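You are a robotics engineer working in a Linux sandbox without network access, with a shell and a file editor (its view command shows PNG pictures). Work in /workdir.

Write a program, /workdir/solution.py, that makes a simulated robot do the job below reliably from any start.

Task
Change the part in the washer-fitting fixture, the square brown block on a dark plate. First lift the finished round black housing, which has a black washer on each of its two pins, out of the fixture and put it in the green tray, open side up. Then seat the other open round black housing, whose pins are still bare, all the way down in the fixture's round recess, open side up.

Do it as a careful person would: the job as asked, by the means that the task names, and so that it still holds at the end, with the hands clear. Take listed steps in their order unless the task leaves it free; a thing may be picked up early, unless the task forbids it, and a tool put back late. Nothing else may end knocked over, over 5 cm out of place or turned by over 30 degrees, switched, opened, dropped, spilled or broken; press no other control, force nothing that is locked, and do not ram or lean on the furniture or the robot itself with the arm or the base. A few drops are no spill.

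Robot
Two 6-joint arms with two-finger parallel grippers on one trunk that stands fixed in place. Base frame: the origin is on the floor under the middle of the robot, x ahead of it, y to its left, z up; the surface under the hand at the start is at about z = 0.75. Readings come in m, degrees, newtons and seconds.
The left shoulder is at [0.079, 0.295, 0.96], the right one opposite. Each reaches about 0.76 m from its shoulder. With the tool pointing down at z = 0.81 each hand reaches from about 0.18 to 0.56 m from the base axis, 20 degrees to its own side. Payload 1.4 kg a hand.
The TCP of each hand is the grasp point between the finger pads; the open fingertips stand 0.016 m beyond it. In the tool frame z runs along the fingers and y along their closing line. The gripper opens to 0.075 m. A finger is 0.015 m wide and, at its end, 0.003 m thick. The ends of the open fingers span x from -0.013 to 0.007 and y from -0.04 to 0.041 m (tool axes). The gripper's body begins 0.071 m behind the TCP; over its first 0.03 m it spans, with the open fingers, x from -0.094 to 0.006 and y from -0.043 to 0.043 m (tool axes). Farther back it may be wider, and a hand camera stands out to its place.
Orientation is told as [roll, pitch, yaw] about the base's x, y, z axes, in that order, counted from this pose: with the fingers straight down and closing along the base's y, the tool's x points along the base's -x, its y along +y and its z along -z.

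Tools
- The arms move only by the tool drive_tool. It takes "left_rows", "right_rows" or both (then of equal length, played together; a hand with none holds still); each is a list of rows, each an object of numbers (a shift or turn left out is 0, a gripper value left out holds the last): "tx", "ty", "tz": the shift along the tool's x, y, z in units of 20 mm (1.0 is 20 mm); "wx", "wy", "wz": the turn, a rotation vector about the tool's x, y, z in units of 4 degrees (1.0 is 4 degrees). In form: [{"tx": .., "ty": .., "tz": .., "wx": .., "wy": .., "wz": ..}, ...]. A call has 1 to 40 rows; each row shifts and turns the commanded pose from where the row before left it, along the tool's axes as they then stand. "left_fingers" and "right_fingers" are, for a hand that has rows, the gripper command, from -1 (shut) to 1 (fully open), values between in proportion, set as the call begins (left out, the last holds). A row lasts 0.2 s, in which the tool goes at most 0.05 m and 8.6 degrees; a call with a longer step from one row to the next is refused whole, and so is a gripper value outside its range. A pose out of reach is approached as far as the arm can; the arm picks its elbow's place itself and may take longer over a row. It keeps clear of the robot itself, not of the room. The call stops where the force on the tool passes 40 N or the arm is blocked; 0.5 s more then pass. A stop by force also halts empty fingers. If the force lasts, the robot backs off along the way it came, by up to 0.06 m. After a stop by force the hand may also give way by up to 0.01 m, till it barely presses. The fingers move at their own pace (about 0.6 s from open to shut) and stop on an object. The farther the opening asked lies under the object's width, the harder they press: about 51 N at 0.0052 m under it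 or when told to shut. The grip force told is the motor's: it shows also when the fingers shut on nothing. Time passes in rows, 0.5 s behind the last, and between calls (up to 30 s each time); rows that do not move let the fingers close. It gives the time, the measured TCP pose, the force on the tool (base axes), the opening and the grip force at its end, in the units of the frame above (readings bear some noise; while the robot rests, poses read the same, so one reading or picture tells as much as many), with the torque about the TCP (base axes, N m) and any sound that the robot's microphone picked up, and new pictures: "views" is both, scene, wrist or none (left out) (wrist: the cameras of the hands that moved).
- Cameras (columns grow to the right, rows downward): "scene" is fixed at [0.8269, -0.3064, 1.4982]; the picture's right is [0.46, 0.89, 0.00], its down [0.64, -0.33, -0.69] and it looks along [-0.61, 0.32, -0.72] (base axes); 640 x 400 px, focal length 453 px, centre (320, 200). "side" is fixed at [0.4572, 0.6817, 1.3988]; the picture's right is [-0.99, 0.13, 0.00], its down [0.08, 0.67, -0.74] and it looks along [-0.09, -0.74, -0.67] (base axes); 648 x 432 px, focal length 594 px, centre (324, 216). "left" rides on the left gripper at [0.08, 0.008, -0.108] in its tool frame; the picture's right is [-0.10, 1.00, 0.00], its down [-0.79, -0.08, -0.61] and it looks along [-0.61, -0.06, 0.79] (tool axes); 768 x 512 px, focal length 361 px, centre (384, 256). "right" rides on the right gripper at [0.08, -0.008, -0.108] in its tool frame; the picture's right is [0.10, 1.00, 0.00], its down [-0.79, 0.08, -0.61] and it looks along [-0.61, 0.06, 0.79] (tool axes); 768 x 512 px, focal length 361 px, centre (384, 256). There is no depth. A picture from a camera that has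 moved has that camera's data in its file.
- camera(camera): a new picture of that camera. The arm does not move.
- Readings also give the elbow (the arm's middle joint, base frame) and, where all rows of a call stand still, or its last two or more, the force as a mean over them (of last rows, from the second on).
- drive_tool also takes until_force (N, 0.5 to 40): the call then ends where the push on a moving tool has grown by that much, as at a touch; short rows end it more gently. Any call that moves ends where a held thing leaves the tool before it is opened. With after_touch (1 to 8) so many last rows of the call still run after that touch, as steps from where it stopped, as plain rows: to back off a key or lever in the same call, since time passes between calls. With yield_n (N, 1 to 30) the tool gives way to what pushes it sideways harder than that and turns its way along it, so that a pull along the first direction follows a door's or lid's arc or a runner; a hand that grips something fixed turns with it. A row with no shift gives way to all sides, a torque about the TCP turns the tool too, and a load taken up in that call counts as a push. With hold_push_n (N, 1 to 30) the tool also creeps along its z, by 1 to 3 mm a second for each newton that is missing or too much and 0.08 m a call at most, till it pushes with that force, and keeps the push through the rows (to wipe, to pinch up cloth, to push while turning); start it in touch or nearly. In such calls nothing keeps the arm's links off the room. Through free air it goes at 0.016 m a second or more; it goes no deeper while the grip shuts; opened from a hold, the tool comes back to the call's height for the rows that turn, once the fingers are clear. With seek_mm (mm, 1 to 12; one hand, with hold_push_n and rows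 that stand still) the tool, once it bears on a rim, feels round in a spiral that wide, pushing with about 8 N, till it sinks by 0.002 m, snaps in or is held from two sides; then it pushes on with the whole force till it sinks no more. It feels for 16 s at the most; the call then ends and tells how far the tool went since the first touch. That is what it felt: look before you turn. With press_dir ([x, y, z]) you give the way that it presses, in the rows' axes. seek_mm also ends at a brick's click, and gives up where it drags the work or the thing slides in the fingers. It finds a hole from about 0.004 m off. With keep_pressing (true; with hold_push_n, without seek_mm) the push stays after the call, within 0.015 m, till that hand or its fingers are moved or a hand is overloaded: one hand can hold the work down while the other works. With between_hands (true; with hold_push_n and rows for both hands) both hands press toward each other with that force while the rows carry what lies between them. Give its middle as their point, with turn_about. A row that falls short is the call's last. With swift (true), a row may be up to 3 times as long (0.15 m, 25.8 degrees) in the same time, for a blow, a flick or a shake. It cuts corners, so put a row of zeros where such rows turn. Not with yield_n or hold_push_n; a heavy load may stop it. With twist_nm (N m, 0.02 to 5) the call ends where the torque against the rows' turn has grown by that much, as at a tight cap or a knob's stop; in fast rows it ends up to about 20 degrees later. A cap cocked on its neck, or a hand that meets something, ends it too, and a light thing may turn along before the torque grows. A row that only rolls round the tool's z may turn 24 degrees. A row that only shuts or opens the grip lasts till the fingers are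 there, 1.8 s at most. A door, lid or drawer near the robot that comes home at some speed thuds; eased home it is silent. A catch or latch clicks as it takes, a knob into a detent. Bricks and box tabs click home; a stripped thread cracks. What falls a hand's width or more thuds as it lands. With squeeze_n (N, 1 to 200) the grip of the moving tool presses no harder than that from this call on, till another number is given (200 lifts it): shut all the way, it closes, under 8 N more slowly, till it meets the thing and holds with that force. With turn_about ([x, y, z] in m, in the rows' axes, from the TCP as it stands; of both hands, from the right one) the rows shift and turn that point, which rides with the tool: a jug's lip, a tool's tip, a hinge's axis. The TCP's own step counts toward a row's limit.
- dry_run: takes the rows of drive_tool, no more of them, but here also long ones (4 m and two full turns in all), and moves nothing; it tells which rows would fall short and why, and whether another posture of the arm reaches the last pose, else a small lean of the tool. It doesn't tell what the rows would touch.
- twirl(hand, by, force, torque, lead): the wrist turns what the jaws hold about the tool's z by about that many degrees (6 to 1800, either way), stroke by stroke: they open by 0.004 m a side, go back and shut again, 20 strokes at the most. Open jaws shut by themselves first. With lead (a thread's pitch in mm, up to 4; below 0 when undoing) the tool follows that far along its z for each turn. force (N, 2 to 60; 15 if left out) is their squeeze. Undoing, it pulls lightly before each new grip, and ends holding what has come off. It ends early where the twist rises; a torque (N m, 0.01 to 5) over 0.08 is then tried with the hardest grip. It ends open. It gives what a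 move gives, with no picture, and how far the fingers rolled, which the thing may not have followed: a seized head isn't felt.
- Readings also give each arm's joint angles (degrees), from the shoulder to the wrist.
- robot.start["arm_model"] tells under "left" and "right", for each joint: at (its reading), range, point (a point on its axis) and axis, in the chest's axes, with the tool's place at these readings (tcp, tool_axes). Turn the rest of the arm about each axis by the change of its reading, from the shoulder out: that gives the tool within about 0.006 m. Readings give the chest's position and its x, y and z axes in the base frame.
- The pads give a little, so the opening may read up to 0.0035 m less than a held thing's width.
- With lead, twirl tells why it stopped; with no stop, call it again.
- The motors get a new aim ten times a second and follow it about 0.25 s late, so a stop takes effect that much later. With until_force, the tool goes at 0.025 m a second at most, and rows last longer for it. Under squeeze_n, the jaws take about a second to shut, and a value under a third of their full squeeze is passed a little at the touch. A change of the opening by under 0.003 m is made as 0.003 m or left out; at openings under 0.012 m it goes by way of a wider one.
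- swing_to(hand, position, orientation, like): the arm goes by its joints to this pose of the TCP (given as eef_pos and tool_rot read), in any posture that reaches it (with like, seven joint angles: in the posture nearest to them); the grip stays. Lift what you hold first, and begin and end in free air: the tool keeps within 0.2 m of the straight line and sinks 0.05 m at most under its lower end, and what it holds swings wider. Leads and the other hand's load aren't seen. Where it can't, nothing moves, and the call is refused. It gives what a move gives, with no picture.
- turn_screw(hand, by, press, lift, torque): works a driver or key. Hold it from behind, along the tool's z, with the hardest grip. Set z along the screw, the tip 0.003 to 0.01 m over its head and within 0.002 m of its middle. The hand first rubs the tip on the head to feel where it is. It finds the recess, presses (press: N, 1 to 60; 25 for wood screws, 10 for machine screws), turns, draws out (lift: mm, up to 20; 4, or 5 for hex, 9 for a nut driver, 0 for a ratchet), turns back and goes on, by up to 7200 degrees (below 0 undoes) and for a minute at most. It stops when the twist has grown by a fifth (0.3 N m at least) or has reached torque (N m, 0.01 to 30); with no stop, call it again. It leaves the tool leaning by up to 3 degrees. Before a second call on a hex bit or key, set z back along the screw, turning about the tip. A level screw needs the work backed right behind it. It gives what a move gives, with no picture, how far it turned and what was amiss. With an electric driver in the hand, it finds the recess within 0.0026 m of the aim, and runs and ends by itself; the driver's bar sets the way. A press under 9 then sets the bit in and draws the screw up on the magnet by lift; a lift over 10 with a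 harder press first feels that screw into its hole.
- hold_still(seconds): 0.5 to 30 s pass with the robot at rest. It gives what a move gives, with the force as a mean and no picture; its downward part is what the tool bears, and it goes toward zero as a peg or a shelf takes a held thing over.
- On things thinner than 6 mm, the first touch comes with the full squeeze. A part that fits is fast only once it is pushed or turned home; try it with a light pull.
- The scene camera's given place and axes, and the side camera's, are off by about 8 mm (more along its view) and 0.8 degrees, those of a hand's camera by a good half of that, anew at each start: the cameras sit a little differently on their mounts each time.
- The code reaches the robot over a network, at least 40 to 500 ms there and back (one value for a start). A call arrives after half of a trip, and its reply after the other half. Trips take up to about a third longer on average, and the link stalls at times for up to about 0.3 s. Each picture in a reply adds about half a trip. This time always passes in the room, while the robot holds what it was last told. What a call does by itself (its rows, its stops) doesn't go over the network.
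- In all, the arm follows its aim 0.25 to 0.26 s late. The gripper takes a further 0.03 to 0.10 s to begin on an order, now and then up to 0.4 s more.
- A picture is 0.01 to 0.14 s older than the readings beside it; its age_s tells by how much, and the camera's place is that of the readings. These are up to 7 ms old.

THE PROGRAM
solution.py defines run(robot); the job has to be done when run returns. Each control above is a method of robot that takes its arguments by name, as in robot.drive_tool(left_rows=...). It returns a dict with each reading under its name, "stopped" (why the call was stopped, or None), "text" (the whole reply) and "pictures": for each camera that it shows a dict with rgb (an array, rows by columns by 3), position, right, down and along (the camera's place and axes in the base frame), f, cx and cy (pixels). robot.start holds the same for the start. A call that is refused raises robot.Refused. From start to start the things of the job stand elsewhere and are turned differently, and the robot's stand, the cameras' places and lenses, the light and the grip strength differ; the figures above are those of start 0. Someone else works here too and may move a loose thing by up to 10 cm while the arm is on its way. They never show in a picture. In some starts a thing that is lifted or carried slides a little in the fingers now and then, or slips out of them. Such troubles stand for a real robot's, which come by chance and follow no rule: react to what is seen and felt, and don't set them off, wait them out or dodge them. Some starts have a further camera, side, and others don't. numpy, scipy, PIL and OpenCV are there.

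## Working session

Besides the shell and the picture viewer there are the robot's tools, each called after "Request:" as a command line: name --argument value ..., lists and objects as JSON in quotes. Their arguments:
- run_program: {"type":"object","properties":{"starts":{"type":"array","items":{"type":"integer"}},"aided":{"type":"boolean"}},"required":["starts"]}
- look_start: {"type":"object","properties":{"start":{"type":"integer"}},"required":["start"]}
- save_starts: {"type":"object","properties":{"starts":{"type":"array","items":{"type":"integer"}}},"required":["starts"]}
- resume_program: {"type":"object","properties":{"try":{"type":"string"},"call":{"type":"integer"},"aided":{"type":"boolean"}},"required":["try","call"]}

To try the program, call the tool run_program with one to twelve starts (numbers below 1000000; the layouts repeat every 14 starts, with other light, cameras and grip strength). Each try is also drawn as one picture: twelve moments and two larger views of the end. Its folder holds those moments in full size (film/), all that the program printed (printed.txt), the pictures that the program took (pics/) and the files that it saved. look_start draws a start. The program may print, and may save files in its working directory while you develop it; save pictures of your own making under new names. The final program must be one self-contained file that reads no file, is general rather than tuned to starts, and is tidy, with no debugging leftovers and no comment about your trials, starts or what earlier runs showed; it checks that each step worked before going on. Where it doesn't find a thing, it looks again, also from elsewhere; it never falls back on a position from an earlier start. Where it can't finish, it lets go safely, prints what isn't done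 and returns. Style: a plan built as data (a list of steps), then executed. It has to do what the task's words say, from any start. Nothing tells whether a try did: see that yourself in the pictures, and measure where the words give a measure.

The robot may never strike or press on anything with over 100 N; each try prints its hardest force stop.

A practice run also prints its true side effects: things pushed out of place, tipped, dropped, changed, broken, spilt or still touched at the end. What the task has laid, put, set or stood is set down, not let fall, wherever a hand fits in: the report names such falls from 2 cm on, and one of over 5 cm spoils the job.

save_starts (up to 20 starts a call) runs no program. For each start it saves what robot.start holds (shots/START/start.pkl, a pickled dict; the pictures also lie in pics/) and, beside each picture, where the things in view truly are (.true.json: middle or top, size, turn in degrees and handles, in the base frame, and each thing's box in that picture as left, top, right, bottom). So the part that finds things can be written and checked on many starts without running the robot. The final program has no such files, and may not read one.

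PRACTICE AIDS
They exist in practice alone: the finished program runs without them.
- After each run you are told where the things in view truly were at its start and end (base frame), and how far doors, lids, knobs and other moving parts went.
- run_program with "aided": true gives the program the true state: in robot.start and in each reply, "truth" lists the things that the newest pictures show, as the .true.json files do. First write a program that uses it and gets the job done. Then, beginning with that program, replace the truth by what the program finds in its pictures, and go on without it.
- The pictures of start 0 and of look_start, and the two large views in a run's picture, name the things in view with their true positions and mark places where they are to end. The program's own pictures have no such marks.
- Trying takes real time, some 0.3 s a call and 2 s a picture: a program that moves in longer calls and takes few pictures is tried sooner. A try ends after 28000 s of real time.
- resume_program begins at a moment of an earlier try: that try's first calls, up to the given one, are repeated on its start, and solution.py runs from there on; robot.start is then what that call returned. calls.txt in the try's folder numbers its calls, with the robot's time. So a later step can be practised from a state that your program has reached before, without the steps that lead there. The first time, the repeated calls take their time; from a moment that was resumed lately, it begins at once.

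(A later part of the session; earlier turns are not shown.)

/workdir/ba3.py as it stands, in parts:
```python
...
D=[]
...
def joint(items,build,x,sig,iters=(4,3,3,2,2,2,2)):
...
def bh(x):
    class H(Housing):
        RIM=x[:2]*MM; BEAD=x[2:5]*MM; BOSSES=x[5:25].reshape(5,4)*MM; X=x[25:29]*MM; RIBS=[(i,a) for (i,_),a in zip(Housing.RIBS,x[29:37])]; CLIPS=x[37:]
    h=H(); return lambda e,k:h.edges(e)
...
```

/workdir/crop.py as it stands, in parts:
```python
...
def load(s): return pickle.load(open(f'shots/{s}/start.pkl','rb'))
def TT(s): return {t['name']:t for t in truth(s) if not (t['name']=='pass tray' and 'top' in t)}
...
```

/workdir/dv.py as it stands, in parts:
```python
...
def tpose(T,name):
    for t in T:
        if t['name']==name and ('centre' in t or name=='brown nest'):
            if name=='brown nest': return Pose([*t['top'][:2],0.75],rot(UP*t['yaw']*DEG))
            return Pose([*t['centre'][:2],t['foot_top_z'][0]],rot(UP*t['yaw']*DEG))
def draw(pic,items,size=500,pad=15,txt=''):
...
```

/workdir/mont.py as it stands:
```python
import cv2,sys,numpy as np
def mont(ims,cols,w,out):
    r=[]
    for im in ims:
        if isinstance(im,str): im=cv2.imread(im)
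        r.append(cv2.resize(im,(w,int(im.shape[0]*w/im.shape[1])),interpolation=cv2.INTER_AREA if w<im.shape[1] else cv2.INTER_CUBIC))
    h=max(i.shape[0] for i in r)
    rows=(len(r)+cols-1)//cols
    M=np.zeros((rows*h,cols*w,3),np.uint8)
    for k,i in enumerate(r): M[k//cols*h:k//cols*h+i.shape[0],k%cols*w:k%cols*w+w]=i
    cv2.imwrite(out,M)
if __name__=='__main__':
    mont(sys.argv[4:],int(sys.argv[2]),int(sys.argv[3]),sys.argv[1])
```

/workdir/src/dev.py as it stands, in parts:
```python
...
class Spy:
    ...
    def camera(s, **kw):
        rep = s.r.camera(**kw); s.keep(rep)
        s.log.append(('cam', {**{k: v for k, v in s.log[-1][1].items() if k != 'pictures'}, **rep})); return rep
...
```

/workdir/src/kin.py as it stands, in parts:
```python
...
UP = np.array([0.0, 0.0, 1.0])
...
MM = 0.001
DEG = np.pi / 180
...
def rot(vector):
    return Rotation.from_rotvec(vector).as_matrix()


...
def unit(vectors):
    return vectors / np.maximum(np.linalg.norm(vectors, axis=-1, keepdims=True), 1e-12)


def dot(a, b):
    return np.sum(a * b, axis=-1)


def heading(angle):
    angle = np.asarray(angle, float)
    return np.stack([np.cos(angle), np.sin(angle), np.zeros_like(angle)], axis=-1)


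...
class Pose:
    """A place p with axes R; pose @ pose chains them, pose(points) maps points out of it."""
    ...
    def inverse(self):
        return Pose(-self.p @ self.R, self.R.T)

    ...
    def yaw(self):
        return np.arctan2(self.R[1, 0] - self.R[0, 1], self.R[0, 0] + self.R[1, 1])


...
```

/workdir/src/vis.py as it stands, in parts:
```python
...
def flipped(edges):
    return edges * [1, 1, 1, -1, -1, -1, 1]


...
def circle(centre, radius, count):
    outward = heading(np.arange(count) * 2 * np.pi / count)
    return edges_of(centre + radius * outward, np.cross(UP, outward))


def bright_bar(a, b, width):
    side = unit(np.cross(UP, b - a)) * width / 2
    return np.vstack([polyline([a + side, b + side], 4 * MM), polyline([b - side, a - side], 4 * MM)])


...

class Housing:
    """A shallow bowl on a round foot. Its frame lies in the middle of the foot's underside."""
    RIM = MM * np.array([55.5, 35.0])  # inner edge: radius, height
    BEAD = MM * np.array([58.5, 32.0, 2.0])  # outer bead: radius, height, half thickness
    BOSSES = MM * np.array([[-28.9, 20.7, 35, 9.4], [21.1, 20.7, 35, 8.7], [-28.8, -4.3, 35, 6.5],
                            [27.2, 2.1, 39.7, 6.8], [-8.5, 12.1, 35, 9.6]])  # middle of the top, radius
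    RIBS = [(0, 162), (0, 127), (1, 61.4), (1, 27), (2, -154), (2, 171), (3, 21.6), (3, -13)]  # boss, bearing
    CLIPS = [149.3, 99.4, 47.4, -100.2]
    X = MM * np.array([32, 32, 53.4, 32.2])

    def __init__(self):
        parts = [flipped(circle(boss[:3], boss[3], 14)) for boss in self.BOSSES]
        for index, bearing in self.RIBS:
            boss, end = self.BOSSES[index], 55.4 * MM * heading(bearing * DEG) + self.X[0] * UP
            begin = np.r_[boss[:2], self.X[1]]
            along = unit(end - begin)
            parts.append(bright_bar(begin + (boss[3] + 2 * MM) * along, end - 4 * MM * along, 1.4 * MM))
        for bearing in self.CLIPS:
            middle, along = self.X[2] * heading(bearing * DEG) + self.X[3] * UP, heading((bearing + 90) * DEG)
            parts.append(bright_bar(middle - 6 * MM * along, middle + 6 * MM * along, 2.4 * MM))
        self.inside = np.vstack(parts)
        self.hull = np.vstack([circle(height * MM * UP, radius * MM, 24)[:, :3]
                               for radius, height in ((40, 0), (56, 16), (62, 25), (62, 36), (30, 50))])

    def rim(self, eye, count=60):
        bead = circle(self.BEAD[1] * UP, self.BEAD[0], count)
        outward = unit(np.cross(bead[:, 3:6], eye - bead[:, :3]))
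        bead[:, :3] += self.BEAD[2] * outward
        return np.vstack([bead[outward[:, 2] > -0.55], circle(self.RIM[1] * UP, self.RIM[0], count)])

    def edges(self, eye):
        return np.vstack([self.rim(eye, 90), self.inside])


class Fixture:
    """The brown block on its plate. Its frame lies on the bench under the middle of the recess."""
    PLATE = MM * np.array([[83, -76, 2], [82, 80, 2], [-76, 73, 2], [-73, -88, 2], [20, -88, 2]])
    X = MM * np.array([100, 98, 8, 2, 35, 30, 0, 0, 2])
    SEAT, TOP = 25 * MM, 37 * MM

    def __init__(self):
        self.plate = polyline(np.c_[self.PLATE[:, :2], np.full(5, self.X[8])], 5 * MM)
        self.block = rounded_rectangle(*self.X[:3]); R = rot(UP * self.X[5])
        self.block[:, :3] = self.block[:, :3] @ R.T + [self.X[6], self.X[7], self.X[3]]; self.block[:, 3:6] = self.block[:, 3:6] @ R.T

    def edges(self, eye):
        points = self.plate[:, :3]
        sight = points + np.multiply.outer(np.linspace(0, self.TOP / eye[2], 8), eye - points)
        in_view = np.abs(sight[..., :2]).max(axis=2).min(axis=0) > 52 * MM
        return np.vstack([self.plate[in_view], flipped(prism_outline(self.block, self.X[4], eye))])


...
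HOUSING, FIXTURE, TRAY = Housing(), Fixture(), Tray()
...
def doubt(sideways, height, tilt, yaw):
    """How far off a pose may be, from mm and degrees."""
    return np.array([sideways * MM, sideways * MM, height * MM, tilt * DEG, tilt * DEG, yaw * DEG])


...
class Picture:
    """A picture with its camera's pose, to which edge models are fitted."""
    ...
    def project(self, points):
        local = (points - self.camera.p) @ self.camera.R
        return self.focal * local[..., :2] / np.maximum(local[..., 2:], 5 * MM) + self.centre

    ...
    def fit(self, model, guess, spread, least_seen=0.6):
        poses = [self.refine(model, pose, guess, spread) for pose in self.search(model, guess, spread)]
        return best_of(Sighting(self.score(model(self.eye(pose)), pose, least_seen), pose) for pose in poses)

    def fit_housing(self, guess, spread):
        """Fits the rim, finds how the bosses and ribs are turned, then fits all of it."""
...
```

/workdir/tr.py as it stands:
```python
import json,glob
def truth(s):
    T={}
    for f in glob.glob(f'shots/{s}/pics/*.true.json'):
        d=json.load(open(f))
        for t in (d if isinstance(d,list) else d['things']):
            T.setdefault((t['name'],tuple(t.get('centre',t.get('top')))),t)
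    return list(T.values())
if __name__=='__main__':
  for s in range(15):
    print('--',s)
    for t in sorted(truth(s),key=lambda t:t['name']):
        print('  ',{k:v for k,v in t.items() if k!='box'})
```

```bash
cd /workdir && cat src/arm.py src/dev.py src/e4.py dv.py ba2.py ba3.py show.py crop.py
```

```text
# ---------------------------------------------------------------- the arms

class Trouble(Exception):
    """A step didn't work out."""


def wrapped(angle):
    return (angle + np.pi) % (2 * np.pi) - np.pi


class Arm:
    def __init__(self, robot, side, readings):
        self.robot, self.side, self.readings = robot, side, readings
        self.chain = Chain(robot.start, side)
        self.skew, self.offset = np.eye(3), np.zeros(3)
        self.aim = self.read_pose()
        self.shot = robot.start["pictures"][side]
        self.mount = self.aim.inverse() @ stated_camera(self.shot)

    def reading(self, name):
        return self.readings[f"{self.side}_{name}"]

    def read_pose(self):
        turn = Rotation.from_euler("xyz", self.reading("tool_rot"), degrees=True).as_matrix()
        return Pose(self.reading("eef_pos"), turn @ FINGERS_DOWN)

    def pose(self):
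        read = self.read_pose()
        return Pose(read.p + self.offset, read.R @ self.skew)

    def as_read(self, pose):
        return Pose(pose.p - self.offset, pose.R @ self.skew.T)

    def room(self, poses):
        return self.chain.room(np.array([each.p for each in poses]) - self.offset,
                               np.array([each.R for each in poses]) @ self.skew.T)

    def bearing(self, place):
        x, y, _ = place - self.chain.point[0]
        return np.arctan2(y, x)

    def way(self, begin, end, step):
        """Poses along an arc round the shoulder; a level load stays level on it."""
        def numbers(pose):
            bearing, upright = self.bearing(pose.p), pose.R @ FINGERS_DOWN
            yaw = Pose(R=upright).yaw()
            return np.r_[bearing, np.linalg.norm((pose.p - foot)[:2]), pose.p[2],
                         wrapped(yaw - bearing), rotvec(rot(-yaw * UP) @ upright)]
        foot = self.chain.point[0] * [1, 1, 0]
        a, b = numbers(begin), numbers(end)
        change = b - a
        length = np.linalg.norm(change[:3] * [max(a[1], b[1]), 1, 1])
        turn = np.linalg.norm(np.r_[change[0] + change[3], change[4:]])
        count = int(max(length / step, turn / min(6 * DEG, step / 0.2))) + 1
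        return [Pose(foot + n[1] * heading(n[0]) + n[2] * UP, rot((n[0] + n[3]) * UP) @ rot(n[4:]) @ FINGERS_DOWN)
                for n in np.linspace(a, b, count + 1)[1:]]

    def drive(self, poses, **options):
        for first in range(0, len(poses), 40):
            rows = []
            for pose in poses[first:first + 40]:
                step, self.aim = self.aim.inverse() @ pose, pose
                values = np.r_[step.p / 0.02, rotvec(step.R) / (4 * DEG)]
                rows.append(dict(zip(("tx", "ty", "tz", "wx", "wy", "wz"), values.tolist())))
            reply = self.robot.drive_tool(**{f"{self.side}_rows": rows}, **options)
            self.readings.update(reply)
            self.shot = None
            LOG.append(('aim', self.side, self.aim.p, self.aim.R, len(self.robot.log) - 1))  # DEV
            if reply["stopped"] or "out of reach" in reply["text"]:
                self.aim = self.read_pose()
                raise Trouble(f"the {self.side} arm stopped short ({reply['stopped'] or 'out of reach'})")

    def move(self, goal, step=25 * MM):
        self.drive(self.way(self.aim, self.as_read(goal), step))

    def nudge(self, goal, step=6 * MM, gain=1.0):
        now = self.pose()
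        aim = Pose(self.aim.p + gain * (goal.p - now.p), rot(gain * rotvec(goal.R @ now.R.T)) @ self.aim.R)
        self.drive(self.way(self.aim, aim, step))

    def settle(self, goal, tolerance=1.5 * MM, tries=4):
        for _ in range(tries):
            if np.linalg.norm(goal.p - self.pose().p) < tolerance:
                return
            self.nudge(goal)

    def set_fingers(self, opening):
        self.drive([self.aim] * 3, **{f"{self.side}_fingers": 2 * opening / 0.075 - 1})

    def picture(self):
        self.shot = self.shot or self.robot.camera(camera=self.side)["pictures"][self.side]
        picture = Picture(self.shot, self.pose() @ self.mount)
        for outline in finger_outlines(self.reading("grip_width")):
            picture.cover(self.pose()(outline))
        return picture

    def calibrate(self):
        self.picture()
        picture = Picture(self.shot, self.pose() @ self.mount)
        edges = np.vstack([polyline(o, 2.5 * MM) for o in finger_outlines(self.reading("grip_width"))])
        score, tool = picture.fit("grey", lambda eye: edges, self.pose(), spread(5, 5, 0.5, 0.5))
        self.mount = tool.inverse() @ picture.camera
        return score


def grip_pose(angle, way_round, pitch, lean=22, height=35, radius=58):
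    """The tool in the housing's frame, its fingers astride the flaring wall."""
    return Pose(radius * MM * heading(angle * DEG) + height * MM * UP,
                rot(heading((angle + 90) * DEG) * lean * DEG) @ tool_axes((angle + 90 * way_round) * DEG, pitch * DEG))


import pickle
np.set_printoptions(precision=1,suppress=True,linewidth=200)
LOG = []
class Spy:
    def __init__(s, robot):
        s.r = robot; s.start = robot.start; s.Refused = robot.Refused; s.log = [("start", robot.start)]; s.T = {}; s.keep(robot.start)
    def keep(s, rep):
        s.T.update({t['name']: t for t in rep.get('truth', []) if not (t['name']=='pass tray' and 'top' in t)})
    def camera(s, **kw):
        rep = s.r.camera(**kw); s.keep(rep)
        s.log.append(('cam', {**{k: v for k, v in s.log[-1][1].items() if k != 'pictures'}, **rep})); return rep
    def dry_run(s, **kw): return s.r.dry_run(**kw)
    def drive_tool(s, **kw):
        rep = s.r.drive_tool(**kw); s.keep(rep); s.log.append(('drive', rep)); h = 'left' if 'left_rows' in kw else 'right'
        dbg('  #%d' % (len(s.log)-1), h[0], 't', rep['t'], np.array(rep[h+'_eef_pos'])*1000, rep[h+'_tool_rot'], 'F', rep[h + "_force"], 'w', rep[h+'_grip_width'], rep[h+'_grasp_force'], rep['stopped'] or '', *[l for l in rep['text'].split('\n') if not l.startswith(('left_','right_','chest','t:')) and 'allow a turn' not in l])
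        return rep
    def save(s):
        pickle.dump(s.log, open("log.pkl", "wb")); pickle.dump(LOG, open("notes.pkl", "wb"))
def dbg(*a):
    print(*a, file=open('dbg.txt', 'a'))

def run(robot):
    e = Spy(robot); rd = dict(robot.start)
    L, R = Arm(e,'left',rd), Arm(e,'right',rd)
    g = lambda n: np.array(e.T[n]['centre'])
    def view(a, P, dyaw, pitch, back, z):
        yaw = a.bearing(P) + dyaw*DEG; p = P - back*heading(yaw); p[2] = z; G=Pose(p, tool_axes(yaw, pitch*DEG))
        if a.room([G])[0]<0: return dbg('unreach')
        a.move(G); a.picture()
    def see(a, G, level=True, tag=''):
        s,P=fit_housing(a.picture(),G,spread(12,8,4,1) if level else spread(5,6,5,1)); rel=a.pose().inverse()@P; t=rel.inverse()
        o=unit(t.p*[1,1,0]); y=t.R[:,1]*np.sign(t.R[:,1]@o)
        (print if tag else dbg)(tag,'seen %.2f'%s,'tilt',rotvec(turn_onto(UP,P.R[:,2]))/DEG,'tcp r %.1f z %.1f phi %.0f lean %.1f pitch %.1f'%(1000*np.hypot(*t.p[:2]),1000*t.p[2],np.arctan2(t.p[1],t.p[0])/DEG,-np.arcsin(y[2])/DEG,np.arctan2(t.R[2,0],-t.R[2,2])/DEG),'w',a.reading('grip_width'), [(t['centre'][2],t['tilt']) for t in e.T.values() if 'round housing' in t['name'] and np.linalg.norm(t['centre']-P.p)<0.07])
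        if level: a.skew=a.skew@a.pose().R.T@turn_onto(P.R[:,2],UP)@a.pose().R
        return a.pose()@rel
    def grab(a,P,G):
        a.move((P@G).shifted(0.06*UP)); a.set_fingers(0.022); P=see(a,P)
        a.move(P@G@Pose([0,0,-0.025])); P=see(a,P)
        a.settle(P@G@Pose([0,0,-0.02])); a.settle(P@G); P=see(a,P,tag=' open')
        a.set_fingers(0); see(a,P,False,' shut'); base=a.aim
        a.drive(a.way(a.aim,a.aim.shifted(0.05*UP),0.008)); Q=see(a,a.pose()@G.inverse(),False,' up  ')
        return P,Q,base
    try:
        H='empty round housing'; F='fully fitted round housing'; F0=g(F)
        view(L, g(H), 0, 0, 0.0, 0.89); L.calibrate()
        view(R, g(F), 0, -22, 0.08, 0.89); R.calibrate()
        P=see(R,Pose(g(F)-0.025*UP))
        P,Q,base=grab(R,P,grip_pose(-62,-1,-20,23,34))
        rel=Q.inverse()@R.pose(); T=g('pass tray')
        c=[Pose([T[0]-0.003,T[1]+0.005,0.82],rot(UP*y*DEG))@rel for y in range(0,360,10)]; B=c[np.argmax(R.room(c))]
        R.move(B,0.015); see(R,R.pose()@rel.inverse(),False,'tray')
        R.move(B.shifted(-0.035*UP),0.008); see(R,R.pose()@rel.inverse(),False,'tray')
        R.move(B.shifted(-0.065*UP),0.005); see(R,R.pose()@rel.inverse(),False,'tray')
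        R.set_fingers(0.016); R.move(R.pose().shifted(0.08*UP),0.01); R.picture(); R.set_fingers(0.075)
        view(R,T,0,-5,0.01,0.89)
        view(L, F0, 0, -10, 0.1, 0.9)
        view(L, F0, 0, -12, 0.04, 0.85)
        view(L, F0, 60, -12, 0.04, 0.85)
        view(L, F0, -70, -12, 0.04, 0.85)
        view(L, F0, 0, -32, 0.07, 0.85)
        view(L, g(H), 0, 0, 0.0, 0.89)
        view(R, F0, 0, -15, 0.08, 0.89)
        view(R, F0, 40, -20, 0.05, 0.85)
        view(R,T,0,-5,0.01,0.89)
        P=see(L,Pose(g(H)-0.025*UP))
        for phi,pitch,lean,z in ((95,-20,23,34),(82,-20,23,31),(4,-20,23,34),(-45,-20,28,34),(-45,0,23,34),(-45,-20,18,30)):
            c=[grip_pose(phi,sd,pitch,lean,z,58+(z-35)*0.4) for sd in (1,-1)]; r=L.room([(P@G).shifted(0.06*UP) for G in c]); print(phi,pitch,lean,z,r/DEG)
            if r.max()<0: continue
            P,Q,base=grab(L,P,c[np.argmax(r)])
            L.drive(L.way(L.aim,base,0.006)); L.set_fingers(0.02); L.move(L.pose().shifted(0.06*UP),0.01); P=see(L,P)
    finally:
        e.save()
import pickle,time,json
exec(open('src/kin.py').read()); exec(open('src/vis.py').read())
from mont import mont
np.set_printoptions(precision=1,suppress=True,linewidth=200)
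def LL(n): return pickle.load(open(f'runs/{n}/log.pkl','rb'))
def tool(r,h): return Pose(r[h+'_eef_pos'],Rotation.from_euler('xyz',r[h+'_tool_rot'],degrees=True).as_matrix()@FINGERS_DOWN)
def tpose(T,name):
    for t in T:
        if t['name']==name and ('centre' in t or name=='brown nest'):
            if name=='brown nest': return Pose([*t['top'][:2],0.75],rot(UP*t['yaw']*DEG))
            return Pose([*t['centre'][:2],t['foot_top_z'][0]],rot(UP*t['yaw']*DEG))
def draw(pic,items,size=500,pad=15,txt=''):
    pts=[pic.project(p(m(pic.eye(p))[:,:3])) for m,p in items]; a=np.vstack(pts)
    lo=np.clip(a.min(0)-pad,-20,800); w=min(np.max(a.max(0)+pad-lo),800); k=size/w
    im=cv2.warpAffine(pic.rgb[...,::-1].copy(),np.array([[k,0,-k*lo[0]],[0,k,-k*lo[1]]]),(size,size),flags=cv2.INTER_CUBIC)
    im=(255*(np.clip(im,0,255)/255)**0.55).astype(np.uint8)
    for q,c in zip(pts,[(0,0,255),(0,255,0),(255,0,0),(0,255,255)]):
        for u in (q-lo)*k: cv2.circle(im,(int(u[0]*8),int(u[1]*8)),9,c,-1,cv2.LINE_AA,3)
    cv2.putText(im,txt,(4,16),0,0.55,(255,0,255),2)
    return im
def wrist_pics(run):
    L=LL(run); M={}; out={}
    for h in ('left','right'):
        best=[]
        for tag,r in L:
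            if h not in r.get('pictures',{}) or h+'_eef_pos' not in r or r[h+'_grip_width']<0.074 or len(best)>3: continue
            pic=Picture(r['pictures'][h]); E=np.vstack([polyline(o,2.5*MM) for o in finger_outlines(r[h+'_grip_width'])])
            s,P=pic.fit(lambda e:E,tool(r,h),doubt(5,5,.5,.5)); best.append((s,P.inverse()@pic.camera))
        M[h]=max(best,key=lambda b:b[0])[1]
    def get(i,h=None):
        r=L[i][1]; h=h or [k for k in r['pictures'] if k in M][0]; pic=Picture(r['pictures'][h]); T=pic.camera@M[h].inverse()
        pic=pic.without(T(PALM),*[T(o) for o in finger_outlines(r[h+'_grip_width'])])
        return pic,r,T
    return get
def rect(pic,P,z,half=0.11,n=660):
    g=(np.arange(n)-n/2+.5)*2*half/n; X,Y=np.meshgrid(g,-g)
    uv=pic.project(P(np.stack([X,Y,X*0+z],-1))).astype(np.float32)
    im=(255*(np.clip(cv2.remap(pic.rgb[...,::-1].copy(),uv,None,cv2.INTER_CUBIC),0,255)/255)**0.6).astype(np.uint8)
    for k in range(30,n,60): im[k,::4]=(255,0,0); im[::4,k]=(255,0,0)
    return im
from dv import *
from scipy.optimize import least_squares
D=[]
def add(pic,kind,P):
    pic.distances=None; D.append([pic,kind,P])
for run,ids,name in (('002_start0',(1,3,4,5,6,7),'e'),('003_start6',(3,4,5,8,10,11),'f'),('003_start7',(3,4,5,8,10,11),'f'),('003_start7',(1,),'e'),('006_start10',(2,57,62,73,75,79,81,83,90,92,101),'e'),('006_start10',(4,7,9),'f'),('004_start10',(3,4),'f')):
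    g=wrist_pics(run)
    for i in ids:
        pic,r,T=g(i); G=tpose(r['truth'],'empty round housing' if name=='e' else 'fully fitted round housing')
        s,P=pic.fit_housing(G,doubt(12,8,4,1)); o=[s]
        if s>0.55: add(pic,'h',P)
        if name=='f' and s>0.55:
            p2=pic.without(P(HOUSING.hull)); s2,F=p2.fit(FIXTURE.edges,P@Pose([0,0,-0.025],rot(UP*90*DEG)),doubt(3,3,1,1),0.3); add(p2,'f',F); o+=[s2]
        print(i,np.array(o)*100,end=' ')
g=wrist_pics('006_start10')
for i in (36,38,40,42,44,48,50):
    pic,r,T=g(i); s,F=pic.fit(FIXTURE.edges,Pose([0.47,0.07,0.75]),doubt(12,8,4,2)); add(pic,'F',F); print(i,'%.2f'%s,end=' ')
pickle.dump([(p.__dict__,k,(P.p,P.R)) for p,k,P in D],open('/tmp/ba.pkl','wb'))
from dv import *
D=[]
for d,k,P in pickle.load(open('/tmp/ba.pkl','rb')):
    p=Picture.__new__(Picture); p.__dict__=d; D.append([p,k,Pose(*P)])
def joint(items,build,x,sig,iters=(4,3,3,2,2,2,2)):
    x0=x.copy()
    for reach in iters:
        ms=[build(x)]+[build(x+1e-3*e) for e in np.eye(len(x))]; H=np.diag(sig**-2.); b=(x0-x)/sig**2; allg=[]
        for it in items:
            pic=it[0]; P=it[2]=pic.refine(lambda e:ms[0](e,it[1]),it[2],it[2],doubt(5,5,2,2)); eye=pic.eye(P); E=ms[0](eye,it[1])
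            pts=P(E[:,:3]); px,n,_,seen=pic.trace(pts,E[:,3:6]@P.R.T); g,t=pic.nearest_edges(px,n,E[:,6].astype(int),reach)
            w=seen*t/(1+(g/(0.4*reach))**2); allg+=list(g[seen*t>0.5])
            A=np.stack([dot(pic.project(pts+1e-5*m)-px,n)*1e5 for m in [*np.eye(3),*(np.cross(a,pts-P.p) for a in np.eye(3))]],1)
            Es=[m(eye,it[1]) for m in ms[1:]]
            if any(len(e)!=len(E) for e in Es): continue
            B=np.clip(np.stack([dot(pic.project(P(e[:,:3]))-px,n)*1e3 for e in Es],1),-10,10)
            S=(B.T*w)@A@np.linalg.inv((A.T*w)@A+np.diag(doubt(20,20,10,10)**-2))
            H+=(B.T*w)@B-S@((A.T*w)@B); b+=(B.T*w)@g-S@((A.T*w)@g)
        x=x+np.linalg.solve(H,b); print('%.2f'%np.mean(np.abs(allg)),end=' ')
    return x
def bh(x):
    class H(Housing):
        RIM=x[:2]*MM; BEAD=x[2:5]*MM; BOSSES=x[5:25].reshape(5,4)*MM; X=x[25:29]*MM; RIBS=[(i,a) for (i,_),a in zip(Housing.RIBS,x[29:37])]; CLIPS=x[37:]
    h=H(); return lambda e,k:h.edges(e)
x=np.r_[Housing.RIM/MM,Housing.BEAD/MM,Housing.BOSSES.ravel()/MM,Housing.X/MM,[a for _,a in Housing.RIBS],Housing.CLIPS]; sig=np.ones(len(x)); sig[[5,9]]=0.02; sig[[7,11]]=0.02
x=joint([d for d in D if d[1]=='h'],bh,x,sig); print('\nRIM',x[:2],'BEAD',x[2:5],'BOSSES',x[5:25].reshape(5,4).round(1).tolist(),'X',x[25:29],'ribs',x[29:37],x[37:])
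def bf(x):
    class F(Fixture):
        PLATE=x[:10].reshape(5,2)*MM; X=x[10:19]*MM
    f=F(); y=x[19:]*MM
    def m(e,k):
        if k=='f': return f.edges(e)
        c=flipped(circle(y[1]*UP,y[0],60)); c=c[dot(c[:,:3]*[1,1,0],unit(e*[1,1,0]))<-0.005]
        return np.vstack([f.edges(e),c]+[flipped(circle(np.r_[p,y[2]],0.003,8)) for p in y[3:].reshape(4,2)])
    return m
x=np.r_[Fixture.PLATE[:,:2].ravel()/MM,Fixture.X/MM,40,25,37,41,43,-43,40,-41,-43,43,-40]; sig=np.full(len(x),3.); sig[15]=20; sig[[0,4,3,7]]=0.05; x[[0,4,3,7]]=84,-78,82,-90; sig[20]=0.02
it=[d for d in D if d[1]!='h']
x=joint(it,bf,x,sig,(9,8,7,6,5,4,3,3,2,2,2)); print('\nPLATE',x[:10].reshape(5,2).round(1).tolist(),'X',x[10:19],'recess',x[19:])
for a,b in zip(D,D[1:]):
    if b[1]=='f': r=b[2].inverse()@a[2]; print(r.p*1000,'%.1f %.1f'%(r.tilt()/DEG,r.yaw()/DEG),end=' | ')
m=bf(x); mont([draw(d[0],[(lambda e:m(e,d[1]),d[2])],600) for d in (it[-7],it[-4],it[-2])],3,600,'v/a.png')
import pickle,numpy as np,cv2,sys
from mont import mont
# show.py run cols width idx[:cam] ...
L=pickle.load(open(f'runs/{sys.argv[1]}/log.pkl','rb'))
ims=[]
for a in sys.argv[4:]:
    a=a.split(':'); P=L[int(a[0])][1]['pictures']; c=a[1] if len(a)>1 and a[1] else [k for k in P][-1]
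    im=(255*(P[c]['rgb'][...,::-1]/255.)**0.6).astype(np.uint8)
    if len(a)>2:
        x,y,w,h=map(int,a[2].split(',')); im=im[y:y+h,x:x+w]
    ims.append(im)
mont(ims,int(sys.argv[2]),int(sys.argv[3]),'v/a.png')
import pickle,cv2,numpy as np
from tr import *
from mont import mont
def proj(c,P):
    d=np.asarray(P,float)-np.asarray(c['position']); z=d@np.asarray(c['along'])
    return np.stack([c['cx']+c['f']*(d@np.asarray(c['right']))/z,c['cy']+c['f']*(d@np.asarray(c['down']))/z],-1),z
def crop(c,P,r=0.09,g=0.6,n=400):
    (u,v),z=proj(c,P); k=r*c['f']/z
    M=np.array([[2*k/n,0,u-k],[0,2*k/n,v-k]])
    im=cv2.warpAffine(c['rgb'][...,::-1].copy(),M,(n,n),flags=cv2.INTER_CUBIC|cv2.WARP_INVERSE_MAP)
    return (255*(im/255.)**g).astype(np.uint8)
def load(s): return pickle.load(open(f'shots/{s}/start.pkl','rb'))
def TT(s): return {t['name']:t for t in truth(s) if not (t['name']=='pass tray' and 'top' in t)}
if __name__=='__main__':
    ims=[]
    for s in [0,1,3,6,8,10,12,13]:
        ims.append(crop(load(s)['pictures']['left'],TT(s)['empty round housing']['centre'],0.08,n=480))
    for s,c in [(12,'scene'),(8,'scene'),(13,'side'),(17,'side')]:
        ims.append(crop(load(s)['pictures'][c],TT(s)['fully fitted round housing']['centre'],0.11,n=480))
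    mont(ims,4,480,'v/a.png')
```

```bash
cd /workdir && sed -i 's/    pic.distances=None; D.append(\[pic,kind,P\])/    pic=copy.copy(pic); pic.distances=None; D.append([pic,kind,P])/' ba2.py && time python3 ba2.py && time python3 ba3.py
```

```text
1 [84.1] 3 [86.3] 4 [88.6] 5 [86.1] 6 [80.7] 7 [82.4] 3 [78.1 72.9] 4 [79.2 72.1] 5 [78.2 71.7] 8 [81.7 68.1] 10 [74.5 70.9] 11 [74.6 74.5] 3 [74.7 70.8] 4 [75.6 41.4] 5 [76.1 37. ] 8 [76.5 72. ] 10 [74.9 67.6] 11 [71.  70.7] 1 [87.3] 2 [87.5] 57 [78.5] 62 [77.5] 73 [75.7] 75 [75.1] 79 [73.3] 81 [77.2] 83 [77.3] 90 [77.6] 92 [76.] 101 [73.9] 4 [78.3 75.2] 7 [76.6 58.2] 9 [74.3 79.2] 3 [75.7 52.6] 4 [74.6 52.6] 36 0.67 38 0.67 40 0.53 42 0.64 44 0.68 48 0.55 50 0.56 0.86 0.57 0.52 0.44 0.43 0.41 0.39 
RIM [56.2 34.2] BEAD [60.7 31.8  0. ] BOSSES [[-28.9, 20.2, 35.0, 10.0], [21.1, 20.8, 35.0, 9.9], [-28.5, -4.6, 34.4, 7.3], [27.3, 2.3, 39.1, 7.2], [-8.6, 12.9, 34.2, 9.5]] X [31.5 31.6 53.5 31.6] ribs [ 163.5  126.4   62.7   26.7 -152.7  171.2   22.7  -13.1] [ 149.4   99.5   47.7 -100.1]
1.10 0.43 0.32 0.27 0.23 0.21 0.20 0.20 0.19 0.18 0.19 
PLATE [[84.0, -76.3], [83.1, 82.0], [-78.0, 74.9], [-75.8, -90.0], [20.0, -89.9]] X [100.4  96.2   8.8   3.3  32.7  35.2   3.3  -2.3   0.9] recess [ 39.9  25.   36.8  43.8  37.8 -42.9  40.1 -42.  -43.4  44.6 -39.3]
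[-4.6 -4.8 30.2] 0.4 -91.3 | [-3.4 -3.9 28.5] 0.3 -91.2 | [-3.3 -3.8 28. ] 0.1 -91.3 | [-7.3 -6.4 29. ] 0.5 -92.0 | [-4.3  3.7 29.9] 0.4 -91.3 | [-4.2  1.3 28.7] 0.1 -91.3 | [-5.  -4.3 29.9] 0.5 -91.1 | [-3.8 -3.3 28.3] 0.4 -91.3 | [-3.6 -1.9 26.5] 1.5 -92.9 | [-6.7 -5.3 28.4] 0.5 -92.2 | [-4.8  3.9 30.3] 0.3 -91.2 | [-4.5  1.3 28.3] 0.5 -91.4 | [-4.7 -5.2 30.3] 0.5 -91.3 | [ 1.2 -4.6 28.3] 2.4 -90.4 | [-0.5 -2.7 23.8] 1.7 -90.5 | [-3.4 -2.9 28. ] 0.1 -91.2 | [-3.5 -2.8 27.6] 0.2 -91.1 | 
real	0m50.683s
user	0m45.489s
sys	0m5.547s

real	0m17.450s
user	0m17.171s
sys	0m0.460s
```

View /workdir/v/a.png

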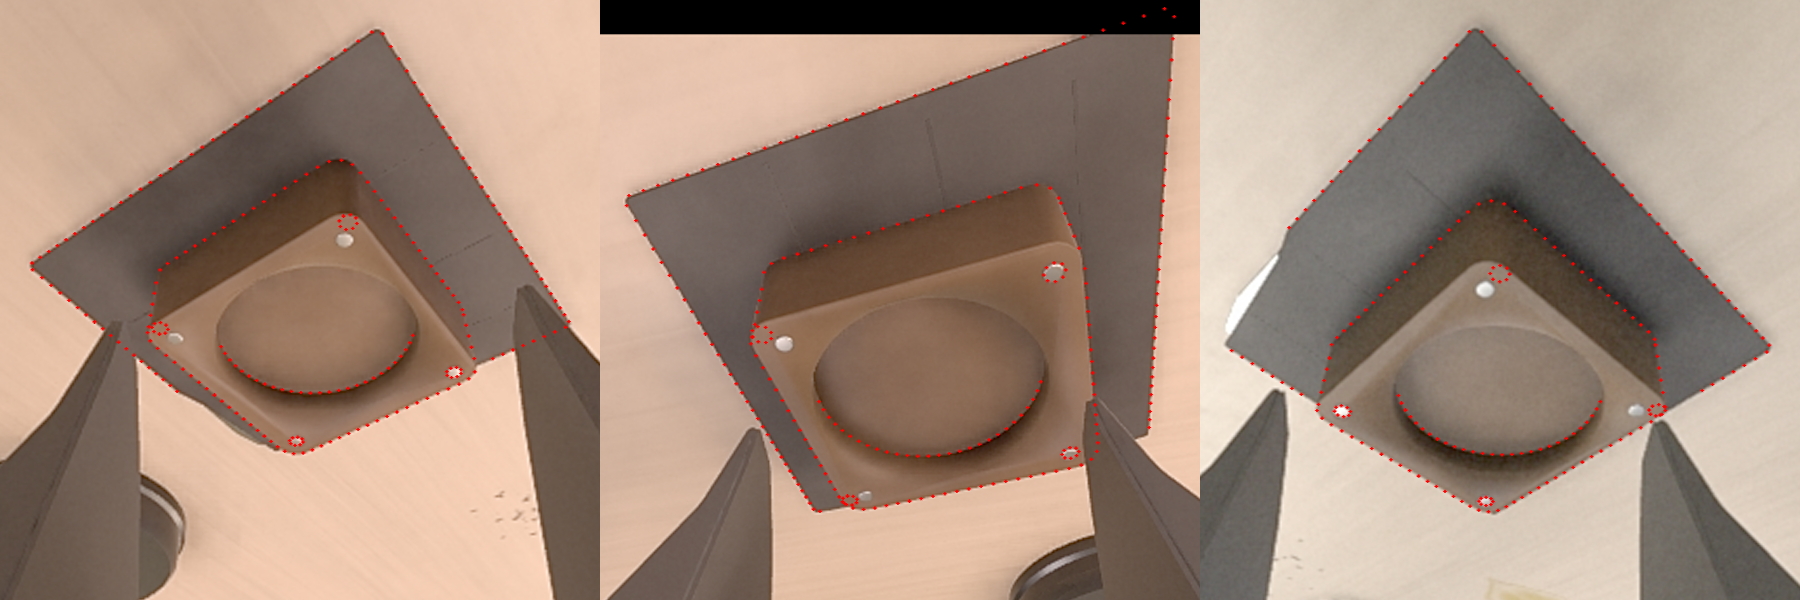

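```bash
cd /workdir && python3 - <<'E'
import re
s=open('src/vis.py').read()
a=s.index('class Housing:'); b=s.index('class Fixture:')
s=s[:a]+'''class Housing:
    """A shallow bowl on a round foot. Its frame lies in the middle of the foot's underside."""
    BOSSES = MM * np.array([[-28.9, 20.2, 35, 10], [21.1, 20.8, 35, 9.9], [-28.5, -4.6, 34.4, 7.3],
                            [27.3, 2.3, 39.1, 7.2], [-8.6, 12.9, 34.2, 9.5]])  # middle of the top, radius
    RIBS = [(0, 163.5), (0, 126.4), (1, 62.7), (1, 26.7), (2, -152.7), (2, 171.2), (3, 22.7), (3, -13.1)]
    CLIPS = [149.4, 99.5, 47.7, -100.1]

    def __init__(self):
        parts = [flipped(circle(boss[:3], boss[3], 14)) for boss in self.BOSSES]
        level = 31.6 * MM * UP
        for index, bearing in self.RIBS:
            boss, end = self.BOSSES[index], 55.4 * MM * heading(bearing * DEG) + level
            begin = boss[:3] * [1, 1, 0] + level
            along = unit(end - begin)
            parts.append(bright_bar(begin + (boss[3] + 2 * MM) * along, end - 4 * MM * along, 1.4 * MM))
        for bearing in self.CLIPS:
            middle, along = 53.5 * MM * heading(bearing * DEG) + level, heading((bearing + 90) * DEG)
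            parts.append(bright_bar(middle - 6 * MM * along, middle + 6 * MM * along, 2.4 * MM))
        self.inside = np.vstack(parts)
        self.hull = np.vstack([circle(height * MM * UP, radius * MM, 24)[:, :3]
                               for radius, height in ((40, 0), (56, 16), (62, 25), (62, 36), (30, 50))])

    def rim(self, eye, count=60):
        outer = circle(31.8 * MM * UP, 60.7 * MM, count)
        stands_out = unit(np.cross(outer[:, 3:6], eye - outer[:, :3]))[:, 2] > -0.55
        return np.vstack([outer[stands_out], circle(34.2 * MM * UP, 56.2 * MM, count)])

    def edges(self, eye):
        return np.vstack([self.rim(eye, 90), self.inside])


'''+s[b:]
open('src/vis.py','w').write(s)
t=open('ba3.py').read()
t=t[:t.index('def bh(x)')]
t+='''
def bf(x):
    class F(Fixture):
        PLATE=x[:10].reshape(5,2)*MM; X=x[10:19]*MM
    f=F(); y=x[19:]*MM
    def m(e,k):
        if k=='f':
            Q=Pose([0,0,0.025],rot(UP*x[-1]*DEG)); E=HOUSING.edges(Q.inverse()(e)).copy(); E[:,:3]=Q(E[:,:3]); E[:,3:6]=E[:,3:6]@Q.R.T
            G=f.edges(e); t=(0.057-G[:,2])/(e[2]-G[:,2]); q=G[:,:3]+t[:,None]*(e-G[:,:3]); G[np.hypot(q[:,0],q[:,1])<0.068,:3]+=[5,0,0]
            return np.vstack([G,E])
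        c=flipped(circle(np.r_[y[-3:-1],y[1]],y[0],60)); c=c[dot(np.cross(UP,c[:,3:6]),unit(e*[1,1,0]))<-0.1]
        return np.vstack([f.edges(e),c]+[flipped(circle(np.r_[p,y[2]],0.003,8)) for p in y[3:11].reshape(4,2)])
    return m
x=np.r_[84.0,-76.3,83.1,82,-78,74.9,-75.8,-90,20,-89.9, 100.4,96.2,8.8,3.3,32.7,35.2,3.3,-2.3,0.9, 40,25,37,43.8,37.8,-38,36,-36,-40,44.6,-39.3,0,0,-91.2]; sig=np.full(len(x),5.); sig[15]=20; sig[20]=0.02
it=[]
for a,b in zip(D,D[1:]):
    if b[1]=='f' and abs((b[2].inverse()@a[2]).yaw()/DEG+91.3)<0.3: it.append([a[0],'f',b[2]])
it+=[d for d in D if d[1]=='F']
x[:15]*=0.975; x[19]*=0.975; x[22:30]*=0.975
for d in it: d[2]=Pose(d[0].camera.p+0.975*(d[2].p-d[0].camera.p),d[2].R)
x=joint(it,bf,x,sig,(9,8,7,6,5,4,3,3,2,2,2)); print('\\nPLATE',x[:10].reshape(5,2).round(1).tolist(),'X',x[10:19],'recess',x[19:])
m=bf(x); mont([draw(d[0],[(lambda e:m(e,d[1])[m(e,d[1])[:,0]<1],d[2])],600) for d in (it[0],it[4],it[-4])],3,600,'v/a.png')
'''
open('ba4.py','w').write(t)
E
python3 ba4.py
```

```text
0.72 1.74 0.67 0.24 0.22 0.21 0.21 0.20 0.19 0.20 0.20 
PLATE [[84.2, -74.4], [84.6, 83.7], [-79.5, 76.6], [-77.6, -90.6], [19.5, -90.9]] X [101.9  97.7   9.1   3.1  33.1  33.7   2.9  -1.9   0.7] recess [ 40.4  25.   37.   44.4  38.6 -38.1  36.  -35.7 -42.3  44.9 -39.6   0.1   0.3 -91.2]
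```

View /workdir/v/a.png

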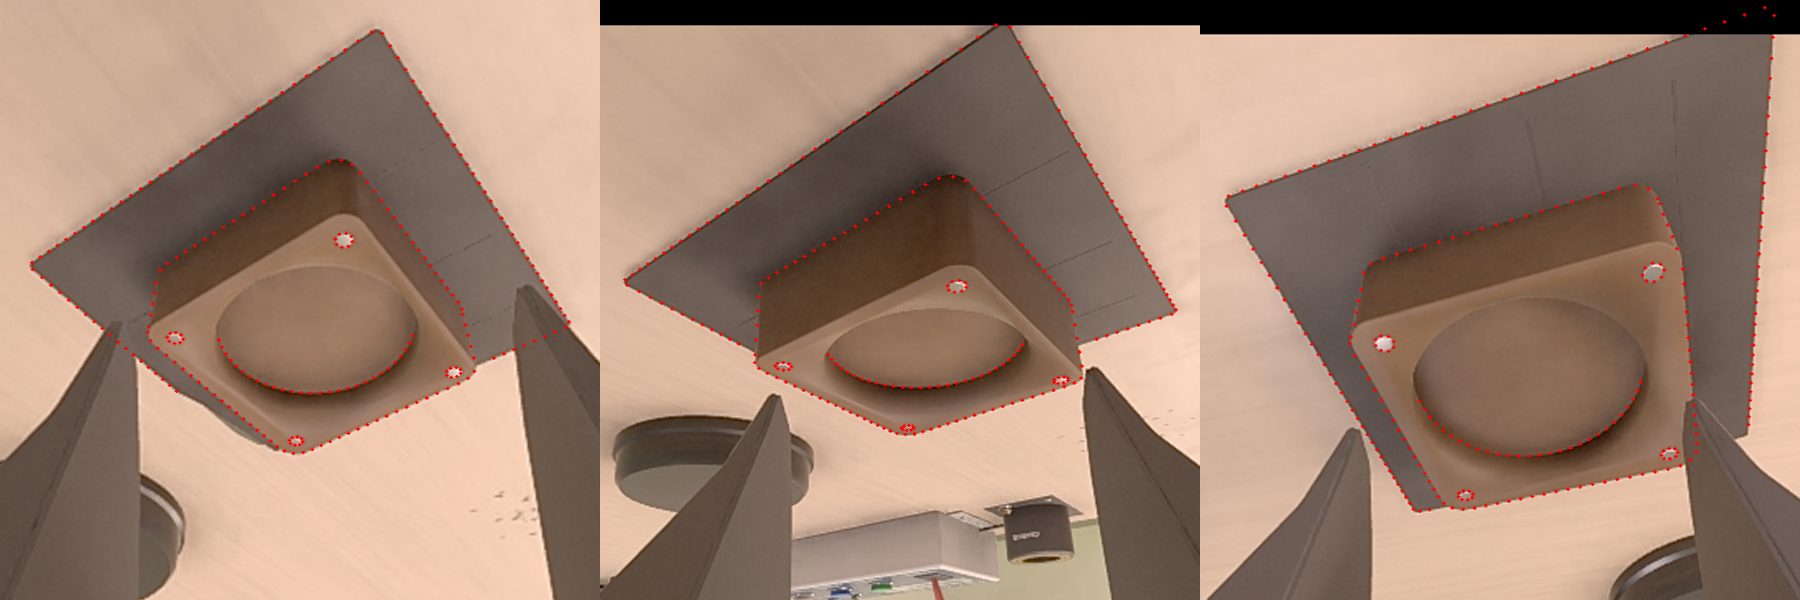

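```bash
cd /workdir && python3 - <<'E'
t=open('ba4.py').read()
t=t.replace("if b[1]=='f' and abs((b[2].inverse()@a[2]).yaw()/DEG+91.3)<0.3: it.append([a[0],'f',b[2]])","if b[1]=='f': it.append([a[0],'f',a[2]@Pose([0,0,-0.025],rot(UP*91.2*DEG))])")
t=t.replace("x=np.r_[84.0,-76.3,83.1,82,-78,74.9,-75.8,-90,20,-89.9, 100.4,96.2,8.8,3.3,32.7,35.2,3.3,-2.3,0.9, 40,25,37,43.8,37.8,-38,36,-36,-40,44.6,-39.3,0,0,-91.2]","x=np.r_[84.2,-74.4,84.6,83.7,-79.5,76.6,-77.6,-90.6,19.5,-90.9, 101.9,97.7,9.1,3.1,33.1,33.7,2.9,-1.9,0.7, 40.4,25,37,44.4,38.6,-38.1,36,-35.7,-42.3,44.9,-39.6,0,0,-91.2]").replace("sig[20]=0.02","")
open('ba4.py','w').write(t)
E
python3 ba4.py
```

```text
1.30 0.78 0.68 0.61 0.54 0.48 0.43 0.43 0.37 0.37 0.37 
PLATE [[80.7, -72.5], [80.6, 79.6], [-76.0, 72.8], [-74.2, -86.9], [19.0, -86.9]] X [97.1 92.9  8.2  5.3 32.1 34.2  2.7 -2.1  3.2] recess [ 38.5  26.6  38.   42.3  36.6 -36.6  34.1 -34.2 -40.6  42.8 -38.1   0.   -0.  -91.1]
```

View /workdir/v/a.png

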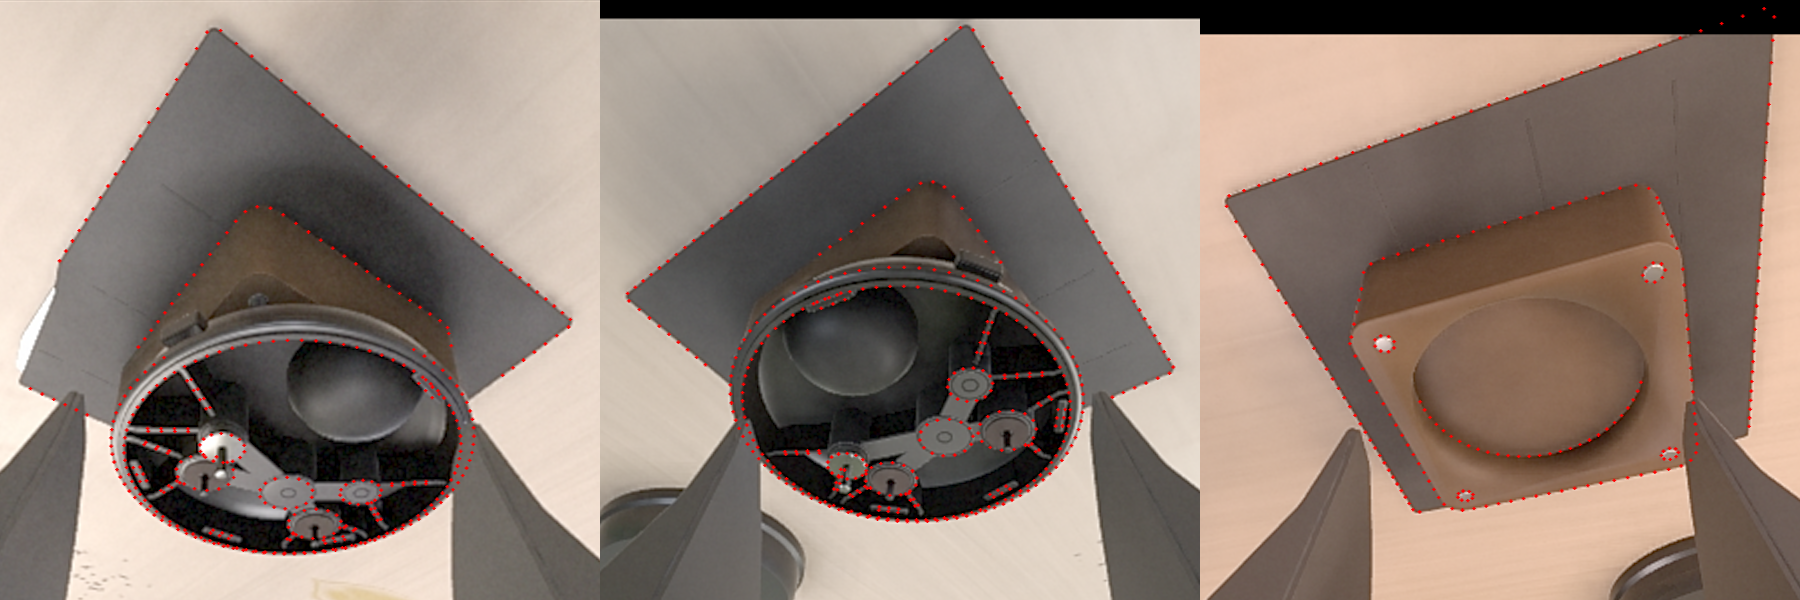

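```bash
cd /workdir && python3 - <<'E'
s=open('src/vis.py').read()
s=s.replace("PLATE = MM * np.array([[83, -76, 2], [82, 80, 2], [-76, 73, 2], [-73, -88, 2], [20, -88, 2]])","PLATE = MM * np.array([[80.7, -72.5], [80.6, 79.6], [-76.0, 72.8], [-74.2, -86.9], [19.0, -86.9]])")
s=s.replace("[100, 98, 8, 2, 35, 30, 0, 0, 2]","[97.1, 92.9, 8.2, 5.3, 32.1, 34.2, 2.7, -2.1, 3.2]")
open('src/vis.py','w').write(s)
E
cat > t6.py <<'E'
from dv import *
from crop import load,TT
T=TT(0)
for n in ('brown nest','empty round housing','pass tray'): print({k:v for k,v in T[n].items() if k not in('box',)})
R={}
for s in range(20):
    st=load(s); T=TT(s); TL=list(T.values())
    for c in ('left','right','side'):
        pic=Picture(st['pictures'][c])
        for n in ('empty round housing','brown nest','pass tray'):
            G=tpose(TL,n)
            if n=='brown nest': G=Pose(G.p)
            if n=='pass tray': G=Pose([*G.p[:2],0.75],G.R)
            u=pic.project(G.p)
            if not(70<u[0]<pic.clear.shape[1]-70 and 70<u[1]<(300 if c!='side' else 380)): continue
            sp=doubt(15,8,3,3) if c!='side' else doubt(15,15,1,1)
            if n=='empty round housing': sc,P=pic.fit_housing(G,sp)
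            elif n=='pass tray': sc,P=pic.fit(TRAY.edges,G,sp)
            else: sc,P=pic.fit(FIXTURE.edges,G,sp)
            R.setdefault((n,c=='side'),[]).append((sc,np.linalg.norm(P.p-pic.camera.p)/np.linalg.norm(G.p-pic.camera.p)))
for k,v in R.items():
    v=np.array(v); print(k,len(v),'median',np.median(v[:,1]).round(4)); print((v.T*100))
E
python3 t6.py
```

```text
{'name': 'brown nest', 'top': [0.52, 0.07, 0.775], 'size': [0.079, 0.079], 'yaw': -90.0}
{'name': 'empty round housing', 'centre': [0.33, 0.255, 0.775], 'size': [0.124, 0.123, 0.05], 'yaw': 21.0, 'tilt': 0, 'foot_top_z': [0.75, 0.799]}
{'name': 'pass tray', 'centre': [0.347, -0.189, 0.77], 'size': [0.16, 0.16, 0.04], 'yaw': 40.0, 'tilt': 0, 'foot_top_z': [0.75, 0.79]}
('empty round housing', False) 24 median 0.9889
[[ 83.5  85.2  75.   77.2  71.5  87.4  77.1  86.4  86.1  82.   76.8  56.4  82.7  86.7  77.2  87.2  82.5  88.   83.3  75.6  87.9  78.7  82.   78.5]
 [ 97.1  98.1  96.5  98.9  99.4  96.2  98.1  98.3  99.   99.7 100.3 100.   99.4  99.7  98.6  98.7 101.   95.5  98.9  98.5 100.9  96.5  98.9 102.1]]
('brown nest', False) 32 median 0.9908
[[ 73.3  41.7  49.4  49.5  54.7  43.9  50.5  47.2  51.6  66.3  41.9  60.5  44.3  58.5  54.4  61.5  48.1  67.6  71.2  46.6  50.6  52.6  57.6  44.1  56.5  57.5  49.7  54.7  52.3  60.3  53.9  41.3]
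 [ 98.1  97.5  97.   99.8  99.7 100.3  98.1  97.2  99.2  98.7 100.1  98.3  98.4 100.2 100.7  98.8 100.5  99.   99.2  98.7 100.8 100.5  97.1  99.2 100.1  98.7  97.5  97.9  99.8 101.5 101.   98.6]]
('pass tray', False) 23 median 1.0205
[[ 64.3  60.9  75.7  89.2  80.6  94.1  93.6  84.3  71.9  80.3  94.   87.2  62.9  69.7  66.7  68.4  68.2  72.1  71.5  92.   72.5  76.1  87.4]
 [ 99.6 101.9 104.1 105.3 102.  100.8 101.1 102.8 101.2 101.3 104.5 106.  102.4 103.2 103.6 101.  102.   99.2 103.2 102.3  99.3 103.4 100.8]]
('empty round housing', True) 15 median 0.9951
[[ 81.1  70.3  78.7  67.7  81.7  70.3  81.7  77.7  68.9  73.3  75.5  78.9  67.2  75.7  56.9]
 [ 98.8  99.5  99.4  99.8  98.6  98.7  99.6 100.3 100.   99.1  98.9  99.8  99.9  99.2 100.8]]
('brown nest', True) 20 median 0.9947
[[ 70.8  67.5  69.3  69.7  75.1  65.7  68.   66.4  68.6  66.6  73.   43.4  75.1  75.3  71.7  71.1  70.   73.   61.8  65.9]
 [ 98.9  98.6  99.2  99.7  99.6  99.1  98.7  98.5  99.8 100.3 100.4  99.5  99.1  99.6  99.4  99.6  98.7  99.  100.   99.6]]
('pass tray', True) 20 median 1.0313
[[ 56.6  97.1  90.8  98.3  81.5  86.7  89.3  89.3  86.3  73.8  97.6  91.7  96.8  95.   62.1  96.5  95.1  85.6  83.   93.5]
 [103.  102.3 103.6 103.5 102.4 103.1 101.9 102.4 103.1 104.6 104.4 102.5 103.1 103.8 103.9 102.8 103.3 102.  104.1 103.6]]
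```

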